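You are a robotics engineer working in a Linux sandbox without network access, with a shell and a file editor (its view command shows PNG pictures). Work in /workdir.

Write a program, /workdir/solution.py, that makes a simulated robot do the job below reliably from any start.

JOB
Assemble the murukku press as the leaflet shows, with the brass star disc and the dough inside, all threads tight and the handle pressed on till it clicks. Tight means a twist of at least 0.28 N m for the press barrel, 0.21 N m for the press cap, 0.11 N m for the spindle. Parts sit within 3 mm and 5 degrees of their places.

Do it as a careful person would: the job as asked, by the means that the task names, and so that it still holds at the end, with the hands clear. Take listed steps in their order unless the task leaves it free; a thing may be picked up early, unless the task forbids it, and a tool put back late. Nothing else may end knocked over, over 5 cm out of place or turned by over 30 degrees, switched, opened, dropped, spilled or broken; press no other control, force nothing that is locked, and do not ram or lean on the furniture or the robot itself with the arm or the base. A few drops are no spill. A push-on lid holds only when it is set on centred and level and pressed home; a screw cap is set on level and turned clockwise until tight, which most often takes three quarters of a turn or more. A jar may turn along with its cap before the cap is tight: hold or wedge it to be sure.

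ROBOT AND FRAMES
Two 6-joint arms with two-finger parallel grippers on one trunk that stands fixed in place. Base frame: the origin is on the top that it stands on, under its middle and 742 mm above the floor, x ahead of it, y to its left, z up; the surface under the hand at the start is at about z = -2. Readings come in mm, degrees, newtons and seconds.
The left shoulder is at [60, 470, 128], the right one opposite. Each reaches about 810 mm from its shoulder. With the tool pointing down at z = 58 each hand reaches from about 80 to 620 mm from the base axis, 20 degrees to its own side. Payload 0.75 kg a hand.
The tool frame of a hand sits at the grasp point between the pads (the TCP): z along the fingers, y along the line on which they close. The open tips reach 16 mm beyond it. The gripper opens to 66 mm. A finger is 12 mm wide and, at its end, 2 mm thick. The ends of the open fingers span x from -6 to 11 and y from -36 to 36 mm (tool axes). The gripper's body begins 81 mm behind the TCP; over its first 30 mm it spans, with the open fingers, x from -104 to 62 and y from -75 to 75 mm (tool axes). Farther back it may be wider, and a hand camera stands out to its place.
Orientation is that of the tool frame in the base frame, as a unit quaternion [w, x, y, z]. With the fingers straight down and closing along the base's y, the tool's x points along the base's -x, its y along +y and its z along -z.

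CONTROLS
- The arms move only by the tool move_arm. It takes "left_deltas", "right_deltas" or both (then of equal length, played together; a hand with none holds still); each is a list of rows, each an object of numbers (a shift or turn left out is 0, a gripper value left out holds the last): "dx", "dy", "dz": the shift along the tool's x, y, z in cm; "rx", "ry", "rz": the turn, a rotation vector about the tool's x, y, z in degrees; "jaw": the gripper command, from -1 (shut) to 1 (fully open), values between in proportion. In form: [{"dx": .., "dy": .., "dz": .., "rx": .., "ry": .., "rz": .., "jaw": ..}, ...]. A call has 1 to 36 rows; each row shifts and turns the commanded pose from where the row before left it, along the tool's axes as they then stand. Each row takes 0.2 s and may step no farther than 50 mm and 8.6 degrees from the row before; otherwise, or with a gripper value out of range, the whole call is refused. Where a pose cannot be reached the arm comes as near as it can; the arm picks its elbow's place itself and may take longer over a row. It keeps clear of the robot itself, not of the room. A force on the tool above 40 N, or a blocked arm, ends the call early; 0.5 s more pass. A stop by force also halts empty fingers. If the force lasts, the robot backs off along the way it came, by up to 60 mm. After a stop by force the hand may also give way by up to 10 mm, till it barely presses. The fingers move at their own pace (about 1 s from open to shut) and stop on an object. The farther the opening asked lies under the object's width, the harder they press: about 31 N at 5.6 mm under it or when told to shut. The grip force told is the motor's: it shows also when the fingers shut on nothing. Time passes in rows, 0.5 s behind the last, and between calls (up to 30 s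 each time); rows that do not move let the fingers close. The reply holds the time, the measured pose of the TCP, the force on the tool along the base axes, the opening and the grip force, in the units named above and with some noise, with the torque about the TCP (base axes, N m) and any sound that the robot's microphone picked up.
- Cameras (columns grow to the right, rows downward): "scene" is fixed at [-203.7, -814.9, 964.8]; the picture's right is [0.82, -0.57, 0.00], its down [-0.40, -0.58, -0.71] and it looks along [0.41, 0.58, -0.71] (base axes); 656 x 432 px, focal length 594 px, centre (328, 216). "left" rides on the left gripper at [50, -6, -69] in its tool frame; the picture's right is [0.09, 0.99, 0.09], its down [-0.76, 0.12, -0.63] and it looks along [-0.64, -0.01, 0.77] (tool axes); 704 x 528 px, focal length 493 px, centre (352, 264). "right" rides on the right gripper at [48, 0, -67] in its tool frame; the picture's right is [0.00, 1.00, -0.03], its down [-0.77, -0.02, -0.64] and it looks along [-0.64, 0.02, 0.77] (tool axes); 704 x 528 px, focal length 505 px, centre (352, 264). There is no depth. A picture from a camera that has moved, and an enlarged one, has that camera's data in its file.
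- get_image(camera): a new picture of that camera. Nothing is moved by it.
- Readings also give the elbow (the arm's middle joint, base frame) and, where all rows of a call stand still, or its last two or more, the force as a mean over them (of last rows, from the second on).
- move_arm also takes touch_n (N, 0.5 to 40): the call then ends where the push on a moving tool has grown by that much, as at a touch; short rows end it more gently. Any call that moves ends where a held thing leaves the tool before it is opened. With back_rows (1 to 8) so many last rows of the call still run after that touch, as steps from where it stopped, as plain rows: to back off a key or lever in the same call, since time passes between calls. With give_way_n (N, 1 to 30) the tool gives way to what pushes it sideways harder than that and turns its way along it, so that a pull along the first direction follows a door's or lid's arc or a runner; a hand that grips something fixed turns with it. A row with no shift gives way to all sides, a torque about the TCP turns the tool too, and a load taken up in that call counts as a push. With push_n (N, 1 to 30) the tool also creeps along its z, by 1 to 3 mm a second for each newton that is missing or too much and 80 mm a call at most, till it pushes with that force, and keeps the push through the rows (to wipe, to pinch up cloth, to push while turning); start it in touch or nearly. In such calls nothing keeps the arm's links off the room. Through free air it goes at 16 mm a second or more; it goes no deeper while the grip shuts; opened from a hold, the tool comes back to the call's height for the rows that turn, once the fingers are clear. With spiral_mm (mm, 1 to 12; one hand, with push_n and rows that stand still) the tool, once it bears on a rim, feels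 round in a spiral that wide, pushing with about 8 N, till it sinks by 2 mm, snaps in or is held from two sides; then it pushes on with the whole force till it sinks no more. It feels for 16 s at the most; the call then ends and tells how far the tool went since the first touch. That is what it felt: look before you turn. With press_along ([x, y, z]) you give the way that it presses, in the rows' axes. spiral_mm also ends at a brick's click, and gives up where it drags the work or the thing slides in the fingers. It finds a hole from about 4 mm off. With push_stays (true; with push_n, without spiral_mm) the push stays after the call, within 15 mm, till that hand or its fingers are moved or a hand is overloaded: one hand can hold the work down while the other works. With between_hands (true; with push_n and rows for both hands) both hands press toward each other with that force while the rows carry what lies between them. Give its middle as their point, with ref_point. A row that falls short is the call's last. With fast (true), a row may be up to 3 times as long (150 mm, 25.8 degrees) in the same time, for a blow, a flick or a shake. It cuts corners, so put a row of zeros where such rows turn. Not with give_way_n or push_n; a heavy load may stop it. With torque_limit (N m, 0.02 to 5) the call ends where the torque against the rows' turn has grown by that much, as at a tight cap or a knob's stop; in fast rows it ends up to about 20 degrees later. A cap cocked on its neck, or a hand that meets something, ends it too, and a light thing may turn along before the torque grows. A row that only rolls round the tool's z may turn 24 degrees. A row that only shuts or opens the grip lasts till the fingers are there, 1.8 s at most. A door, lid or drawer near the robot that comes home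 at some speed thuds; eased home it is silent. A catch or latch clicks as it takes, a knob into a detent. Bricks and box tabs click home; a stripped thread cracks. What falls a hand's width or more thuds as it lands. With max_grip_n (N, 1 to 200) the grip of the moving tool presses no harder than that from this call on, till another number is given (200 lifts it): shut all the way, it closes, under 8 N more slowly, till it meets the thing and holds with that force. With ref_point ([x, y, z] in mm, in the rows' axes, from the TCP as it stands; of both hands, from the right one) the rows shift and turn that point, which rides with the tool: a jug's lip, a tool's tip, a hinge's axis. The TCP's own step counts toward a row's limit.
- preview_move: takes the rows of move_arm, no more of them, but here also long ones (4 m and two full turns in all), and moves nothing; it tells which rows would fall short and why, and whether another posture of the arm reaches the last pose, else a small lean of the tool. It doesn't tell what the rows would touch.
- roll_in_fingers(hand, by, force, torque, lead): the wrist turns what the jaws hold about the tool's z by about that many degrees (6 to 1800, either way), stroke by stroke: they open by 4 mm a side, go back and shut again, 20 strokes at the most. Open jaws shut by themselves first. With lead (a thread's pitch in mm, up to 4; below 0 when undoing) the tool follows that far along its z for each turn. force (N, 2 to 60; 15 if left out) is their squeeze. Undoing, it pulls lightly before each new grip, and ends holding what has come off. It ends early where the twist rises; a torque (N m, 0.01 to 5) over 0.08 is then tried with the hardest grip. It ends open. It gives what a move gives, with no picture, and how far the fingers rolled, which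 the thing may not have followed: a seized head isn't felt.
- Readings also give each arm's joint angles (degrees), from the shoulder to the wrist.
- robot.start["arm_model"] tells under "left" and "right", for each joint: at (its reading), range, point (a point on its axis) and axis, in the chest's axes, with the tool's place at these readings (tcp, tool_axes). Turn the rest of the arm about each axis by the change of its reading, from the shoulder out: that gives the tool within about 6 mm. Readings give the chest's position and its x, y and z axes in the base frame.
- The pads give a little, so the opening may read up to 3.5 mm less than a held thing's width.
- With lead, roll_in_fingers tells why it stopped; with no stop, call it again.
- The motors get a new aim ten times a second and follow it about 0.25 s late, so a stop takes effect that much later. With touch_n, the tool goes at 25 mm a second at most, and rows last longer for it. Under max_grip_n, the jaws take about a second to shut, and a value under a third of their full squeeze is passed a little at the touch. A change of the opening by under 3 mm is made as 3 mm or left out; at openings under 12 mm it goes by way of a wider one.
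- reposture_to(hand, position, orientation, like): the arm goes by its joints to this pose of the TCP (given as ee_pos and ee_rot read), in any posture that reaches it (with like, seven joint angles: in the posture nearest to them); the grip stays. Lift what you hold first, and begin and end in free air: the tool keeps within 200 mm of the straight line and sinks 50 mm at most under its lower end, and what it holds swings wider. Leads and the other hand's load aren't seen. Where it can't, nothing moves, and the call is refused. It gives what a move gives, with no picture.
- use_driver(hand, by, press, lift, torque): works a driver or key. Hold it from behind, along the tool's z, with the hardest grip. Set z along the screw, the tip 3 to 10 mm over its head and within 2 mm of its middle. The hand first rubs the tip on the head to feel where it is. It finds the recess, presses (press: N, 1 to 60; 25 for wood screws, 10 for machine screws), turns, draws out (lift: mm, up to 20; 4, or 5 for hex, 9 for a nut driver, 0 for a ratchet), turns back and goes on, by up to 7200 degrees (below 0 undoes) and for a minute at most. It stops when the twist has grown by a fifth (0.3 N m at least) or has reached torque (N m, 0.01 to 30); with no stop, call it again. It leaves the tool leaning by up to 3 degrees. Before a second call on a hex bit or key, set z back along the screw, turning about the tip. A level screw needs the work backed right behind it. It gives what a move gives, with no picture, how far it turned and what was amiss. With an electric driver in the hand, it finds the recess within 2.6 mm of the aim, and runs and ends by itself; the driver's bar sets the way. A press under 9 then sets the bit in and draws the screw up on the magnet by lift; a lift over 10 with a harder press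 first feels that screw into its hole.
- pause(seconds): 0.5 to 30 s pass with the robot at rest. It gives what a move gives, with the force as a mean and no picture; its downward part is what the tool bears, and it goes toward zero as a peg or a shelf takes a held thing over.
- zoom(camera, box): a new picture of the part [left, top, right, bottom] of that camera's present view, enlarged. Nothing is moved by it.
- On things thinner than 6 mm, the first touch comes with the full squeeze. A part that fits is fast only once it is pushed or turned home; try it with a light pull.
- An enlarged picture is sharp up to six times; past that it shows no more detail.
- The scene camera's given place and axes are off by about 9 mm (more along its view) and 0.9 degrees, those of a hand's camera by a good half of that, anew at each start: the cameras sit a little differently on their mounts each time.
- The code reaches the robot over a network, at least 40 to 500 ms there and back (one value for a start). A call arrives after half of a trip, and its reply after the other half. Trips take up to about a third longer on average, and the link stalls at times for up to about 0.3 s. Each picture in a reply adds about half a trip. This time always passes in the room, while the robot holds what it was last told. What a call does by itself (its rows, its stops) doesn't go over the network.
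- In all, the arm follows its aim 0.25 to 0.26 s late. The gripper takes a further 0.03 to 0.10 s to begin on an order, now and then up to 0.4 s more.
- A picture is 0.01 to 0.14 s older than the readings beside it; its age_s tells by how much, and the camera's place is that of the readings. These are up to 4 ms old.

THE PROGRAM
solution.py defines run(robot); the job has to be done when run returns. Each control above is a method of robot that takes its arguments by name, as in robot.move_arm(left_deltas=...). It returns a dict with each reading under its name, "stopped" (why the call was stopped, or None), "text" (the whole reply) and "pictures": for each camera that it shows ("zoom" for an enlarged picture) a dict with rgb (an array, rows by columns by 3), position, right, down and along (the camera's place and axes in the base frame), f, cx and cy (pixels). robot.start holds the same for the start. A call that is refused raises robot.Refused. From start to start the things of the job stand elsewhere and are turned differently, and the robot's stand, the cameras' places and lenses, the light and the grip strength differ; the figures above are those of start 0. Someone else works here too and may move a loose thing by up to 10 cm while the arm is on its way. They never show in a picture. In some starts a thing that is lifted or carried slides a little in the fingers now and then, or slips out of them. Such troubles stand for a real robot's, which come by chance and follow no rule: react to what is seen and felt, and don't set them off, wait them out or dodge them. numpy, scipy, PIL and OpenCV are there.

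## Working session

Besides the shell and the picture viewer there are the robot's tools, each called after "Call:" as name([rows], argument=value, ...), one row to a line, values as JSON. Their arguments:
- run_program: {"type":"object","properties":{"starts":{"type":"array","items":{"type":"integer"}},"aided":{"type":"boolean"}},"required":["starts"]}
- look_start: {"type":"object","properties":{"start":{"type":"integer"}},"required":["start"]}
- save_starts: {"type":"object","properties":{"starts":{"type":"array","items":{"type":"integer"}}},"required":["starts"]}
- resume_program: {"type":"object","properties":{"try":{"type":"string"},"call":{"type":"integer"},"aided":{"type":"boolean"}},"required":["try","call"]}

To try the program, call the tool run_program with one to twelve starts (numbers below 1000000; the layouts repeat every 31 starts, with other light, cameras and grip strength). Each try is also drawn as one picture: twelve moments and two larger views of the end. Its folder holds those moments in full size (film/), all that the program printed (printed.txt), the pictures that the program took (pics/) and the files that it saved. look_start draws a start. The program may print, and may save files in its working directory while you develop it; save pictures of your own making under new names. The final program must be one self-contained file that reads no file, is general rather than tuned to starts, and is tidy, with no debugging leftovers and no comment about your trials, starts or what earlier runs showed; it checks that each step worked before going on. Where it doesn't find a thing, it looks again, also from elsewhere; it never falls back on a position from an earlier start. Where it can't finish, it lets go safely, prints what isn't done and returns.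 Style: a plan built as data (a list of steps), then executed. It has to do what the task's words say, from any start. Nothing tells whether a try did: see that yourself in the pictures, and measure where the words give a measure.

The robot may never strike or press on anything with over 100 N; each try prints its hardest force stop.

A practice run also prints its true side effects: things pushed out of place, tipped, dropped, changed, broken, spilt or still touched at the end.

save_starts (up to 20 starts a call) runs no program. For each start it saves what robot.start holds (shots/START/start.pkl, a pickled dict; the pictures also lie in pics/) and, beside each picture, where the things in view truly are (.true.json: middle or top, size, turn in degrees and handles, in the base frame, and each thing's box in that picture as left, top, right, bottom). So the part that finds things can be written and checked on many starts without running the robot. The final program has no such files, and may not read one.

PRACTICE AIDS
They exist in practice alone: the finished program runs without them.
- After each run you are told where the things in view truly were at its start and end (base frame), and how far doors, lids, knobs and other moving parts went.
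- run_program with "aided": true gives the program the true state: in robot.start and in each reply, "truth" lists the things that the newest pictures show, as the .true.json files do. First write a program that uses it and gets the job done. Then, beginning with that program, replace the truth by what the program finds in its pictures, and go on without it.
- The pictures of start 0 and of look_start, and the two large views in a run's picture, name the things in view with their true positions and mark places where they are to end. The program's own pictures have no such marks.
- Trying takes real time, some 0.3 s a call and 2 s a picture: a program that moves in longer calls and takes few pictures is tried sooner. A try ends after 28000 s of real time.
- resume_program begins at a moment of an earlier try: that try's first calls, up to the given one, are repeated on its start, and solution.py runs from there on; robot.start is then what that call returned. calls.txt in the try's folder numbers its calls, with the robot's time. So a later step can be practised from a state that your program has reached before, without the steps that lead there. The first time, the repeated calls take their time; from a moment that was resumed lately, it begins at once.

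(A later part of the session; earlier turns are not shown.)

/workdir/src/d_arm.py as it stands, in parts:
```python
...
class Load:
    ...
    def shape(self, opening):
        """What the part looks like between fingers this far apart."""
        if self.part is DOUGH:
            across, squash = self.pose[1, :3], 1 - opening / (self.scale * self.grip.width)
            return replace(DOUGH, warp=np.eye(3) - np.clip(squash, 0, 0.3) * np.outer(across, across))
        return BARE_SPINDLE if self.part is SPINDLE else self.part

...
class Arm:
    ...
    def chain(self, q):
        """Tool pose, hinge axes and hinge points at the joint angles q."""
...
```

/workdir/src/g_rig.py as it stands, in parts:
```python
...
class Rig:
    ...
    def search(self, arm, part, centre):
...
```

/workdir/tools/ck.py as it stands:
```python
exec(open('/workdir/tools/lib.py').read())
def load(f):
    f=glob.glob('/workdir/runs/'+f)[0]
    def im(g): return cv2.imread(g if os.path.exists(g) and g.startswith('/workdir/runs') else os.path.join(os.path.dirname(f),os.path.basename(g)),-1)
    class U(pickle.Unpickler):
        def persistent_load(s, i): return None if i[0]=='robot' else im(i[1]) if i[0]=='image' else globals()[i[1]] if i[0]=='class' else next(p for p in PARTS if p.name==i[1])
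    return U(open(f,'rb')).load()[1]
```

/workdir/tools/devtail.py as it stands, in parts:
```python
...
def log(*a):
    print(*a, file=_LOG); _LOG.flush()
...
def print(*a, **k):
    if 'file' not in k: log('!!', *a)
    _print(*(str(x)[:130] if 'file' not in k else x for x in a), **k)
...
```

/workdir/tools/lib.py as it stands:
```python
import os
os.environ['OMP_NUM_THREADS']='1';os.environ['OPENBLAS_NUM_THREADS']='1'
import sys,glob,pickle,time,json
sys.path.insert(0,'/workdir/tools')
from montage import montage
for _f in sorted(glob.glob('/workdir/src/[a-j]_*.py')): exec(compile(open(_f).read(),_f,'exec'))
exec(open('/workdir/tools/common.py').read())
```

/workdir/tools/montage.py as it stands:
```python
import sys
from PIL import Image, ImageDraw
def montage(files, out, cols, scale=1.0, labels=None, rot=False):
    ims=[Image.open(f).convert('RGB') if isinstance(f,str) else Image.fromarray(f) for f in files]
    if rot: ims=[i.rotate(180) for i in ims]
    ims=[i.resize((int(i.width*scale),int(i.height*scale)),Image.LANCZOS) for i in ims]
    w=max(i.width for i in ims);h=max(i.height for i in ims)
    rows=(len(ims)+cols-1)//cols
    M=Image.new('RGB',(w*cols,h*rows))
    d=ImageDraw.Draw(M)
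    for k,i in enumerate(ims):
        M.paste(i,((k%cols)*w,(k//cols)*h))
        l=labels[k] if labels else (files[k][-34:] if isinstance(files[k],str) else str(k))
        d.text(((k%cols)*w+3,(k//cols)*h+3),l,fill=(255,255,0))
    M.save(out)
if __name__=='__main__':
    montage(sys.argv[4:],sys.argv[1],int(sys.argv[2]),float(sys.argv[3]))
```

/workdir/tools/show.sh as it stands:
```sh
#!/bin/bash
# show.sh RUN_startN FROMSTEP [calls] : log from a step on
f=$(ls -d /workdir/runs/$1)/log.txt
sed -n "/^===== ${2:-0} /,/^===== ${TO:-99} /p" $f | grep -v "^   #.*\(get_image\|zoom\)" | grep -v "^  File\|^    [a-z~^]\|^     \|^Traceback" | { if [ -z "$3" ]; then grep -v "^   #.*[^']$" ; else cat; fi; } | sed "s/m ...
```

```bash
cd /workdir && W=170 tools/show.sh 031_start2 5 | head -20; W=170 tools/show.sh 031_start20 5 | head -14; W=170 TO=4 tools/show.sh 031_start0 3 | head -40
```

```text
===== 5 put the dough into the barrel
 seen dough:0.94/1.0 | cost 141.7 s .985 table -7.7 new [] .3s
 settled 0 calls, miss [-.62 .03 .02 -. .33 -.11]
 settled 1 calls, miss [0.43 -.4 -.13 .27 . .26]
 LOAD dough foot [3. -.19 56.08] lean [0.32 .27] moved [0.64 -.71 -.76] q .98 .98 1 vs truth (([2.83, 4.17, 1.51]), 1)
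 seen barrel:0.99/0.7 piston:0.90/1.0 handle:0.85/1.0 | cost 145.7 s .985 table -7.7 new [] 1.3s
 settled 9 calls, miss [-.37 .13 1.78 .18 .06 -.11]
 LOAD dough foot [3.14 -.25 56.06] lean [0.23 .33] moved [0.13 -.05 -.03] q .94 .94 1 vs truth (([3.73, 2.87, 2.08]), 0)
 DIP 9.8 [0.76 1.91 -14.76]
 seen barrel:0.97/0.9 piston:0.93/1.0 handle:0.87/1.0 | cost 162.7 s .985 table -7.6 new [] 1.9s
 seen tripod:0.82/1.1 barrel:0.96/0.8 piston:0.84/0.8 cap:0.94/0.6 | cost 194.4 s .985 table -7.6 new [] 1.7s
 seen tripod:0.85/1.0 barrel:1.00/0.8 | cost 198.0 s .985 table -7.7 new [] 1.5s
 seen piston:0.85/1.0 cap:0.82/1.0 | cost 206.6 s .985 table -7.6 new [] .9s
 seen barrel:0.98/0.7 | cost 207.2 s .985 table -7.6 new [] .7s
 seen barrel:0.98/0.7 | cost 208.1 s .985 table -7.6 new [] .9s
 seen tripod:0.82/1.2 | cost 209.4 s .985 table -7.7 new [] 1.6s
 seen | cost 209.4 s .985 table -7.7 new [] 1.2s
 seen barrel:0.97/0.9 piston:0.93/1.0 handle:0.92/1.0 | cost 221.6 s .985 table -7.6 new [] 1.0s
 seen | cost 221.6 s .985 table -7.6 new [] .6s
!! put the dough into the barrel: the dough is not to be seen
===== 5 put the dough into the barrel
 seen dough:0.92/1.0 | cost 287.6 s 1.072 table -1.1 new [] .3s
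 settled 0 calls, miss [0.99 -.08 -.03 -.53 -.32 .4 ]
 settled 1 calls, miss [0.23 -.01 .91 .06 -.15 -.13]
 LOAD dough foot [1.03 -.07 60.22] lean [0.09 .08] moved [-1.06 .07 .67] q .95 .95 1 vs truth (([1.28, -3.05, 1.59]), 1)
 seen barrel:0.97/0.6 cap:0.93/0.9 spindle:0.92/0.6 handle:0.91/0.7 | cost 296.4 s 1.072 table -1.2 new [] .8s
 settled 4 calls, miss [-.18 .2 2.78 .27 .07 .01]
 LOAD dough foot [1.14 -.12 60.19] lean [0.01 .09] moved [0.1 -.05 -.03] q .94 .94 1 vs truth (([0.75, -1.81, 1.33]), 0)
 DIP 10.8 [1.14 -.38 -14.39]
 seen barrel:0.94/0.9 piston:0.87/1.0 cap:0.89/1.0 handle:0.94/1.0 | cost 308.3 s 1.071 table -1.0 new [] 1.1s
 seen tripod:0.83/1.1 barrel:0.95/0.8 cap:0.92/1.0 handle:0.94/1.0 | cost 316.5 s 1.071 table -1.0 new [] 1.8s
 seen tripod:0.89/0.9 barrel:0.99/0.8 | cost 318.9 s 1.072 table -1.0 new [] .8s
 seen piston:0.86/1.0 cap:0.85/1.0 handle:0.86/1.0 | cost 329.3 s 1.071 table -1.0 new [] 1.2s
 seen barrel:0.96/0.7 | cost 330.6 s 1.071 table -1.0 new [] .8s
===== 3 set the barrel into the ring
 seen barrel:0.99/1.0 | cost 126.3 s .923 table -2.4 new [] .3s
 settled 1 calls, miss [1.19 -.96 .49 -.06 .16 .01]
 settled 1 calls, miss [0.66 -.2 .04 -.09 -.04 -.08]
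 LOAD barrel foot [2.62 -.07 73.2 ] lean [0.37 .04] moved [0.08 .14 -.34] q .99 .99 1 vs truth (([-2.84, -1.98, -.23]), 0)
 seen star disc:1.00/0.6 cap:0.87/1.0 handle:0.87/0.8 | cost 131.5 s .923 table -2.4 new [] 2.9s
 LOAD barrel foot [2.7 -.11 73.16] lean [0.32 .07] moved [0.07 -.04 -.04] q .97 .97 1 vs truth (([-3.18, -2.07, -.15]), 0)
 seen piston:0.88/1.0 cap:0.86/0.6 handle:0.89/0.8 | cost 139.7 s .923 table -2.5 new [] 1.2s
 LOAD barrel foot [2.41 .06 73.25] lean [0.49 -.06] moved [-.29 .17 .09] q .97 .97 1 vs truth (([-3.12, -2.34, .24]), 1)
 seen | cost 139.7 s .923 table -2.5 new [] 1.0s
 LOAD barrel foot [2.71 -.09 73.15] lean [0.3 .05] moved [0.3 -.15 -.1 ] q .98 .98 1 vs truth (([-2.84, -1.47, .08]), 0)
 seen cap:0.86/1.0 handle:0.90/0.8 | cost 142.3 s .923 table -2.5 new [] .9s
 LOAD barrel foot [2.5 .12 73.73] lean [0.42 -.09] moved [-.21 .21 .58] q .97 .97 1 vs truth (([-3.6 , -2.07, -.56]), 0)
 seen | cost 142.3 s .923 table -2.5 new [] .9s
 LOAD barrel foot [2.61 -.07 73.68] lean [0.36 .05] moved [0.12 -.2 -.05] q .94 .94 1 vs truth (([-3.26, -2.46, -.5 ]), 0)
 seen | cost 142.3 s .923 table -2.5 new [] 1.1s
 LOAD barrel foot [2.66 -.07 73.68] lean [0.32 .04] moved [0.04 . -. ] q .98 .98 1 vs truth (([-3.67, -2.55, .92]), 1)
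 seen tripod:0.92/1.2 piston:0.82/1.0 | cost 145.3 s .923 table -2.5 new [] .6s
 settled 13 calls, miss [0.41 -1.41 6.38 -.34 -.23 -.12]
 LOAD barrel foot [1.82 -.13 79.54] lean [1.13 .09] moved [-.84 -.06 5.87] q .32 .99 3 vs truth (([-2.77, -2.16, .44]), 1)
 settled 6 calls, miss [-.12 -.14 1.92 .14 .04 . ]
 LOAD barrel foot [0.25 -.11 79.56] lean [2.37 .08] moved [-1.56 .02 .02] q .98 .98 1 vs truth (([-2.98, -2.63, .79]), 1)
 settled 6 calls, miss [-.06 .14 2.25 .51 .31 -.02]
 LOAD barrel foot [-.29 -.07 79.4 ] lean [2.86 .05] moved [-.54 .04 -.16] q .97 .97 1 vs truth (([-2.83, -2.18, -.69]), 0)
 DIP 4.2 [0.74 -.37 -1.8 ]
 seen barrel:0.83/0.9 piston:0.87/1.0 cap:0.89/1.0 handle:0.97/1.0 | cost 157.1 s .923 table -2.5 new [] 1.5s
 seen piston:0.87/1.0 cap:0.86/1.0 handle:0.93/1.0 | cost 159.9 s .923 table -2.5 new [] 2.0s
 seen tripod:0.85/1.1 piston:0.89/1.0 cap:0.88/1.0 handle:0.90/1.0 | cost 169.3 s .923 table -2.5 new [] 1.7s
 seen tripod:0.84/0.9 | cost 169.2 s .923 table -2.5 new [] 1.5s
 seen piston:0.91/1.0 cap:0.88/1.0 handle:0.92/1.0 | cost 173.2 s .923 table -2.5 new [] .7s
 seen barrel:0.80/0.6 | cost 177.6 s .923 table -2.5 new [] .7s
 seen piston:0.88/1.0 cap:0.92/1.0 handle:0.97/1.0 | cost 186.0 s .923 table -2.5 new [] 1.8s
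 seen piston:0.85/1.0 cap:0.85/0.9 handle:0.90/1.0 | cost 194.1 s .923 table -2.5 new [] 1.8s
 seen | cost 194.1 s .923 table -2.5 new [] 1.2s
 seen tripod:0.77/0.6 piston:0.87/1.0 cap:0.86/1.0 handle:0.90/1.0 | cost 198.1 s .923 table -2.5 new [] 1.6s
 seen | cost 198.1 s .923 table -2.5 new [] .6s
 seen piston:0.89/0.8 | cost 201.0 s .923 table -2.5 new [] 1.5s
 seen | cost 201.0 s .923 table -2.5 new [] .7s
 seen tripod:0.89/0.9 | cost 201.2 s .923 table -2.6 new [] 1.1s
 seen | cost 201.2 s .923 table -2.6 new [] .6s
```

```bash
cd /workdir && grep -B2 "STOP" runs/031_start0/log.txt | grep -v "get_image\|seen" | cut -c1-190; cat > tmp/ff.py <<'E'
import re,glob,numpy as np,sys
np.set_printoptions(precision=0,suppress=True,linewidth=200)
B=np.arange(440,620,15)
print('span   ',B[:-1])
for f in sorted(glob.glob(sys.argv[1]+'/log.txt')):
    D={'left':[],'right':[]}
    for l in open(f):
        m=re.search(r"'(left|right)_deltas.* p\[(.*?)\] F\[(.*?)\]",l)
        if m:
            p=np.array(eval(m[2]));F=np.array(eval(m[3]));sh=np.array([60,470 if m[1]=='left' else -470,128])
            D[m[1]].append((np.linalg.norm(p+[0,0,W]-sh) if (W:=float(sys.argv[2])) else 0,np.linalg.norm(F)))
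    for k,v in D.items():
        v=np.array(v).reshape(-1,2)
        if len(v)>12: print(f[5:16],k[0],np.array([v[(v[:,0]>=a)&(v[:,0]<b),1].max(initial=0) for a,b in zip(B,B[1:])]))
E
cat > tmp/w.py <<'E'
exec(open('/workdir/tools/ck.py').read())
rig=load('031_start20/ck*s0*'); a=rig.left; print(a.wrist, a.hinges, a.home, a.limits)
for e in range(20,100,10):
    q=a.home.copy(); q[2]=e; T,ax,h=a.chain(q); print(e, round(np.linalg.norm(h[4]-h[1])),end='; ')
E
python tmp/w.py
```

```text
   #353 t706 move_a {'left_deltas': 2} p[309.6, -51.7, 180.6] F[8.2, -18.6, 9.7] M[0.38, 0.14, 0.1] o51.6 g0.0  
   #354 t708 move_a {'left_deltas': 19} p[307.4, -49.9, 167.6] F[1.3, -4.7, 1.6] M[0.3, 0.18, 0.04] o51.6 g0.0 STOP:stopped in row 4 (left hand): the force on the tool passed its limit at 40
--
   #377 t797 move_a {'left_deltas': 36} p[252.5, -35.5, 173.6] F[-4.6, 11.7, -0.4] M[0.44, 0.08, 0.06] o51.6 g0.0  ['stops so far: 1, the hardest at 40 N']
   #378 t805 move_a {'left_deltas': 36} p[306.0, -53.4, 161.0] F[13.8, -30.9, 8.5] M[0.35, 0.2, 0.03] o51.6 g0.1  ['stops so far: 1, the hardest at 40 N']
   #379 t807 move_a {'left_deltas': 12} p[306.7, -54.6, 161.3] F[6.9, -16.2, 6.9] M[0.22, 0.14, -0.04] o51.6 g0.0 STOP:stopped in row 7 (left hand): the force on the tool passed its limit at
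--
   #407 t910 move_a {'left_deltas': 2} p[309.2, -54.1, 171.0] F[-4.4, 10.9, -3.5] M[-0.24, -0.19, 0.0] o51.6 g0.1  ['stops so far: 2, the hardest at 40 N']
   #408 t914 move_a {'left_deltas': 36} p[299.7, -49.9, 160.3] F[6.8, -20.1, 8.3] M[0.35, 0.16, 0.04] o51.6 g0.0 STOP:stopped in row 15 (left hand): the force on the tool passed its limit at
[  -0.06    0.04 -199.81] [[ 59.9 470.1  80.1]
 [ 59.9 470.1 128.1]
 [138.5 373.3 407.4]
 [262.8 220.1 440.4]
 [325.  143.6 456.9]
 [324.2 144.6 352.1]] [ 50.93  12.83  67.67   0.01 100.21  50.91] [[-175.  175.]
 [-104.   70.]
 [   2.  178.]
 [-175.  175.]
 [-105.  126.]
 [-175.  175.]]
20 604; 30 598; 40 587; 50 572; 60 552; 70 528; 80 500; 90 468; 
```

```bash
cd /workdir && python tmp/ff.py 'runs/0[23]*' 200 | tail -40; cat tools/layouts.py | head -30; python tools/layouts.py | head -40
```

```text
span    [440 455 470 485 500 515 530 545 560 575 590]
020_start2/ r [15.  9. 16. 14. 17. 15.  0.  0.  0.  0.  0.]
021_start2/ r [ 0.  0.  0.  0.  0.  0. 20. 26. 25.  0.  0.]
022_start2/ r [ 0.  0.  0.  0.  0.  0. 20. 27.  0.  0.  0.]
023_start2/ r [ 0.  0.  0.  0.  0.  0. 33. 17. 24.  0.  0.]
024_start2/ r [ 0.  0.  0.  0.  0.  0.  0. 35. 24.  0.  0.]
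026_start2/ r [ 0.  0.  0.  0.  0.  0.  0. 32. 23. 28.  0.]
027_start0/ r [14.  0. 20.  9. 21.  0.  0.  0.  0.  0.  0.]
027_start2/ l [14.  0. 20. 23.  0. 25. 24.  0.  0.  0.  0.]
027_start2/ r [12. 21. 19. 21.  0. 20.  0.  0.  0.  0.  0.]
027_start20 r [12.  0. 19.  8. 18.  0.  0. 15. 25. 30. 22.]
027_start4/ l [14.  0. 18. 21. 24.  0.  0.  0. 34. 34.  0.]
029_start4/ r [ 0.  0.  0.  0.  0.  0.  0. 17. 27. 31. 33.]
030_start0/ l [15. 17. 22.  0. 24. 23. 24.  0. 29.  0.  0.]
030_start0/ r [16.  0. 21. 26. 22. 23.  0.  0.  0.  0.  0.]
030_start2/ l [14. 17. 20. 23.  0. 23. 23. 27.  0.  0.  0.]
030_start2/ r [ 0. 15. 23. 21. 20. 20.  0.  0.  0.  0. 30.]
030_start20 l [19. 16. 19. 20.  0. 24. 24. 28. 29. 31.  0.]
030_start20 r [12.  0. 16. 23. 20.  0. 14. 16.  0.  0.  0.]
030_start4/ l [14.  0. 18. 21. 24.  0.  0. 36. 36. 33.  0.]
031_start0/ l [17. 21. 22. 21. 25. 25. 27. 34. 33. 32. 29.]
031_start0/ r [14.  0. 21. 23. 23.  0.  0.  0.  0.  0.  0.]
031_start2/ l [17. 20. 20. 23.  0. 24. 26. 30. 31. 35.  0.]
031_start2/ r [10. 23. 18. 21. 21. 23.  0.  0.  0.  0.  0.]
031_start20 l [15. 19. 19. 20.  0. 23. 22. 31. 30. 34.  0.]
031_start20 r [16. 17. 16. 24. 19. 20. 24. 23.  0.  0.  0.]
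031_start4/ l [12.  0. 15. 21. 24.  0.  0. 24. 35. 37.  0.]
exec(open('/workdir/src/kin0.py').read())
import json,cv2,sys
sys.path.insert(0,'tools');from montage import montage
ims=[]
for s in range(31):
    T={}
    for ss in(s,s+31):
      for c in ['scene','left','right']:
        try:
            for t in json.load(open(f'shots/{ss}/pics/000_{c}.true.json'))['things']: T[t['name']]=t
        except FileNotFoundError: pass
    im=np.full((270,400,3),40,np.uint8);k=.4
    px=lambda p:(int(200-p[1]*k),int(250-p[0]*k))
    sc=T['press tripod']['size'][0]/146.7
    for n,t in T.items():
        if 'size' not in t: continue
        c=np.array(t['centre']);R=Rz(t['yaw'])
        if n=='press tripod':
            c=c+R@[0,-18.3*sc,0];cv2.circle(im,px(c),int(36*sc*k),(255,200,0),1);tc=c
            for a in(90,210,330): cv2.circle(im,px(c+R@Rz(a)@[73*sc,0,0]),4,(255,200,0),-1)
        elif t['size'][0]==t['size'][1]: cv2.circle(im,px(c),int(t['size'][0]/2*k),(255,255,255) if n=='spindle' else (200,160,0),-1)
        else: cv2.polylines(im,[np.array([px(c+R@(np.array([a,b,0])*t['size'])/2) for a,b in((1,1),(1,-1),(-1,-1),(-1,1))])],True,(200,200,200))
    z=T['press tripod']['foot_top_z'][0]
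    rr=np.sqrt(591**2-(243*sc+19+z+72)**2);rl=np.sqrt(591**2-(157*sc+5+z+72)**2)
    cv2.circle(im,px([60,-470]),int(rr*k),(255,80,80),1);cv2.circle(im,px([60,470]),int(rl*k),(80,160,255),1);cv2.circle(im,px([0,0]),20,(150,150,150),-1)
    ims.append(im[:,30:370])
    extra=[n for n in T if n not in('press tripod','star disc','dough roll','piston','press barrel','press cap','spindle','wooden handle','disc tray','noodle disc','spindle tray','murukku press leaflet')]
    if extra: print(s,[(n,T[n]['centre']) for n in extra])
montage(ims,'tmp/m.png',6)
8 [('napkin', [250.0, -510.0, 15.0])]
```

```bash
cd /workdir && grep -n "get_image\|=====\|DIP" runs/031_start2/log.txt | sed -n '/===== 5/,$p' | head -9;  grep -n "get_image\|=====\|DIP\|INSPECT" runs/031_start0/log.txt | sed -n '/===== 3/,/===== 4/p' | cut -c1-150 | awk '{printf "%s ", ($3=="get_image")?$2:$0}'
```

```text
298:===== 5 put the dough into the barrel
301:   #201 get_image {'camera': 'left'} 
310:   #207 get_image {'camera': 'left'} 
325:   #219 get_image {'camera': 'left'} 
328:  DIP 9.8 [  0.76   1.91 -14.76]
333:   #225 get_image {'camera': 'left'} 
336:   #227 get_image {'camera': 'left'} 
339:   #229 get_image {'camera': 'left'} 
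342:   #231 get_image {'camera': 'left'} 
134:===== 3 set the barrel into the ring #72 #79 #81 #83 #85 #87 #89 #91 #107 #115 #123 213:  DIP 4.2 [ 0.74 -0.37 -1.8 ] #129 #131 #133 #135 #137 #139 #141 #143 #145 #147 #149 #151 #153 #155 #157 #159 265:  INSPECT barrel proud 0.56 tilt 9.6 [187.9   -9.85  66.72] moved [-1.03  1.91] vs truth (array([-4.15, -0.47,  5.13]), 13) #162 #164 #166 #168 #170 #172 #174 #176 #178 #180 #182 #184 #186 #188 #190 #192 #194 #196 #198 #200 328:  INSPECT barrel proud 0.69 tilt 9.9 [188.2  -10.09  66.86] moved [-0.13 -0.21] vs truth (array([-4.1 , -0.57,  5.23]), 13) #203 #211 #213 #215 #217 #219 #221 #223 #233 382:  DIP 4.7 [-0.03  2.28 -4.74] #238 388:  INSPECT barrel proud -0.35 tilt 0.1 [188.39  -9.66  65.88] moved [0.08 0.13] vs truth (array([-2.52, -2.62, -0.12]), 0) 390:===== 4 screw the barrel tight 
```

```bash
cd /workdir && python tools/montage.py tmp/a.png 3 0.7 runs/031_start2/ov_0225_obs.jpg runs/031_start2/ov_0229_obs.jpg runs/031_start0/ov_00{79,81,91}_obs.jpg runs/031_start0/ov_0129_obs.jpg; sed -n '/^   #91 /,/^   #128 /p' runs/031_start0/log.txt | grep -v "get_im" | cut -c1-150 | sed 's/move_a {.left_deltas.://' | head -24
```

```text
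  LOAD barrel foot [ 2.66 -0.07 73.68] lean [0.32 0.04] moved [ 0.04  0.   -0.  ] q 0.98 0.98 1 vs truth (array([-3.67, -2.55,  0.92]), 1)
  seen tripod:0.92/1.2 piston:0.82/1.0 | cost 145.3 s 0.923 table -2.5 new [] slack [ 0.03  0.08 -0.03 -0.    0.   -0.  ] 0.6s
   #92 t229  16} p[195.8, -21.3, 159.9] F[-6.0, 27.1, -10.7] M[-0.32, -0.1, 0.0] o50.5 g29.3  
   #93 t230  5} p[193.2, -23.3, 149.7] F[3.1, -8.9, 4.4] M[0.35, 0.18, 0.01] o50.5 g28.7  
   #94 t231  2} p[193.1, -23.2, 149.2] F[2.6, -4.8, 9.4] M[-0.29, 0.18, -0.01] o50.5 g29.2  
   #95 t232  2} p[193.0, -23.1, 149.2] F[5.0, -19.2, 19.6] M[0.3, 0.41, 0.03] o50.5 g29.3  
   #96 t233  2} p[193.0, -22.9, 149.2] F[3.3, -12.5, 16.8] M[-0.17, 0.29, -0.03] o50.5 g29.6  
   #97 t234  2} p[192.8, -21.5, 148.3] F[3.6, -17.3, 22.7] M[0.39, 0.15, 0.04] o50.5 g29.6  
   #98 t236  2} p[192.8, -21.5, 148.4] F[-4.8, 20.5, 4.4] M[-0.42, -0.02, -0.04] o50.5 g29.3  
   #99 t236  2} p[192.9, -21.8, 148.4] F[-5.8, 22.4, 5.8] M[-0.39, 0.2, -0.12] o50.5 g29.0  
   #100 t238  2} p[192.8, -21.8, 148.4] F[-0.9, 1.4, 17.1] M[0.5, 0.51, -0.02] o50.5 g29.9  
   #101 t239  2} p[193.0, -22.4, 148.5] F[-2.6, 13.4, 10.9] M[-0.2, 0.37, -0.05] o50.5 g29.5  
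   #102 t240  2} p[193.0, -22.4, 148.4] F[-1.0, 6.7, 15.9] M[0.38, 0.55, 0.02] o50.5 g29.1  
   #103 t241  2} p[193.0, -22.4, 148.4] F[-1.8, 8.4, 17.0] M[0.39, 0.6, 0.02] o50.5 g29.8  
   #104 t242  2} p[193.0, -22.5, 148.4] F[0.8, -0.7, 24.2] M[0.64, 0.51, 0.0] o50.5 g29.6  
   #105 t243  2} p[193.2, -22.9, 148.5] F[-5.7, 25.9, 12.7] M[-0.39, 0.27, -0.05] o50.5 g29.4  
   #106 t244  2} p[193.3, -22.9, 148.4] F[-5.2, 18.7, -2.0] M[-0.22, -0.13, -0.01] o50.5 g29.8  
  settled 13 calls, miss [ 0.41 -1.41  6.38 -0.34 -0.23 -0.12] sag [ 0.1  -0.48 -0.29 -0.48  0.54  0.18]
  LOAD barrel foot [ 1.82 -0.13 79.54] lean [1.13 0.09] moved [-0.84 -0.06  5.87] q 0.32 0.99 3 vs truth (array([-2.77, -2.16,  0.44]), 1)
   #108 t246  3} p[193.4, -23.5, 148.6] F[-5.8, 22.2, 1.1] M[-0.42, -0.2, -0.09] o50.5 g29.5  
   #109 t247  2} p[193.0, -22.2, 147.7] F[4.5, -19.4, 3.2] M[-0.3, 0.0, -0.01] o50.5 g29.2  
   #110 t248  2} p[192.9, -22.2, 148.8] F[-2.7, 11.2, -10.7] M[-0.39, -0.23, -0.03] o50.5 g29.2  
   #111 t249  2} p[193.4, -23.1, 151.2] F[2.9, -8.9, -2.0] M[0.36, 0.19, 0.0] o50.5 g29.5  
   #112 t250  2} p[192.6, -21.1, 146.4] F[6.4, -23.0, 4.1] M[0.42, -0.03, 0.02] o50.5 g28.7  
```

View /workdir/tmp/a.png

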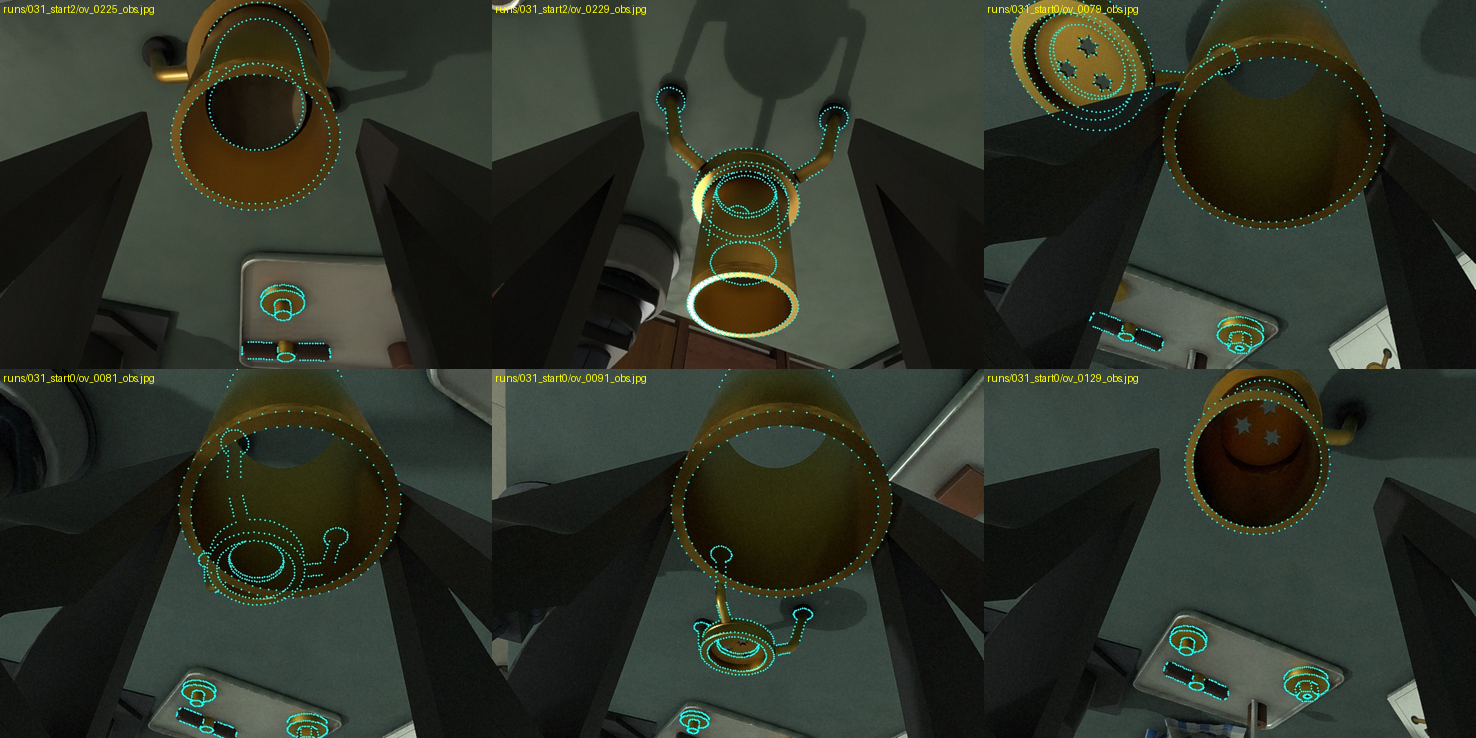

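```bash
cd /workdir && ls runs/031_start20/film | head -20; python tools/layouts.py >/dev/null; python - <<'E'
import cv2,glob
f=sorted(glob.glob('/workdir/runs/031_start20/film/*'))
a=cv2.imread(f[5]); print(a.shape)
m=cv2.imread('/workdir/tmp/m.png'); m=cv2.resize(m,None,fx=.75,fy=.75,interpolation=cv2.INTER_AREA)
a=cv2.resize(a,(int(a.shape[1]*200/a.shape[0]),200),interpolation=cv2.INTER_AREA)
m[-200:,300:300+a.shape[1]]=a
cv2.imwrite('/workdir/tmp/a.png',m)
E
```

```text
00_0s.png
01_31s.png
02_80s.png
03_110s.png
04_140s.png
05_205s.png
06_256s.png
07_352s.png
08_443s.png
09_552s.png
10_773s.png
11_852s.png
(400, 640, 3)
```

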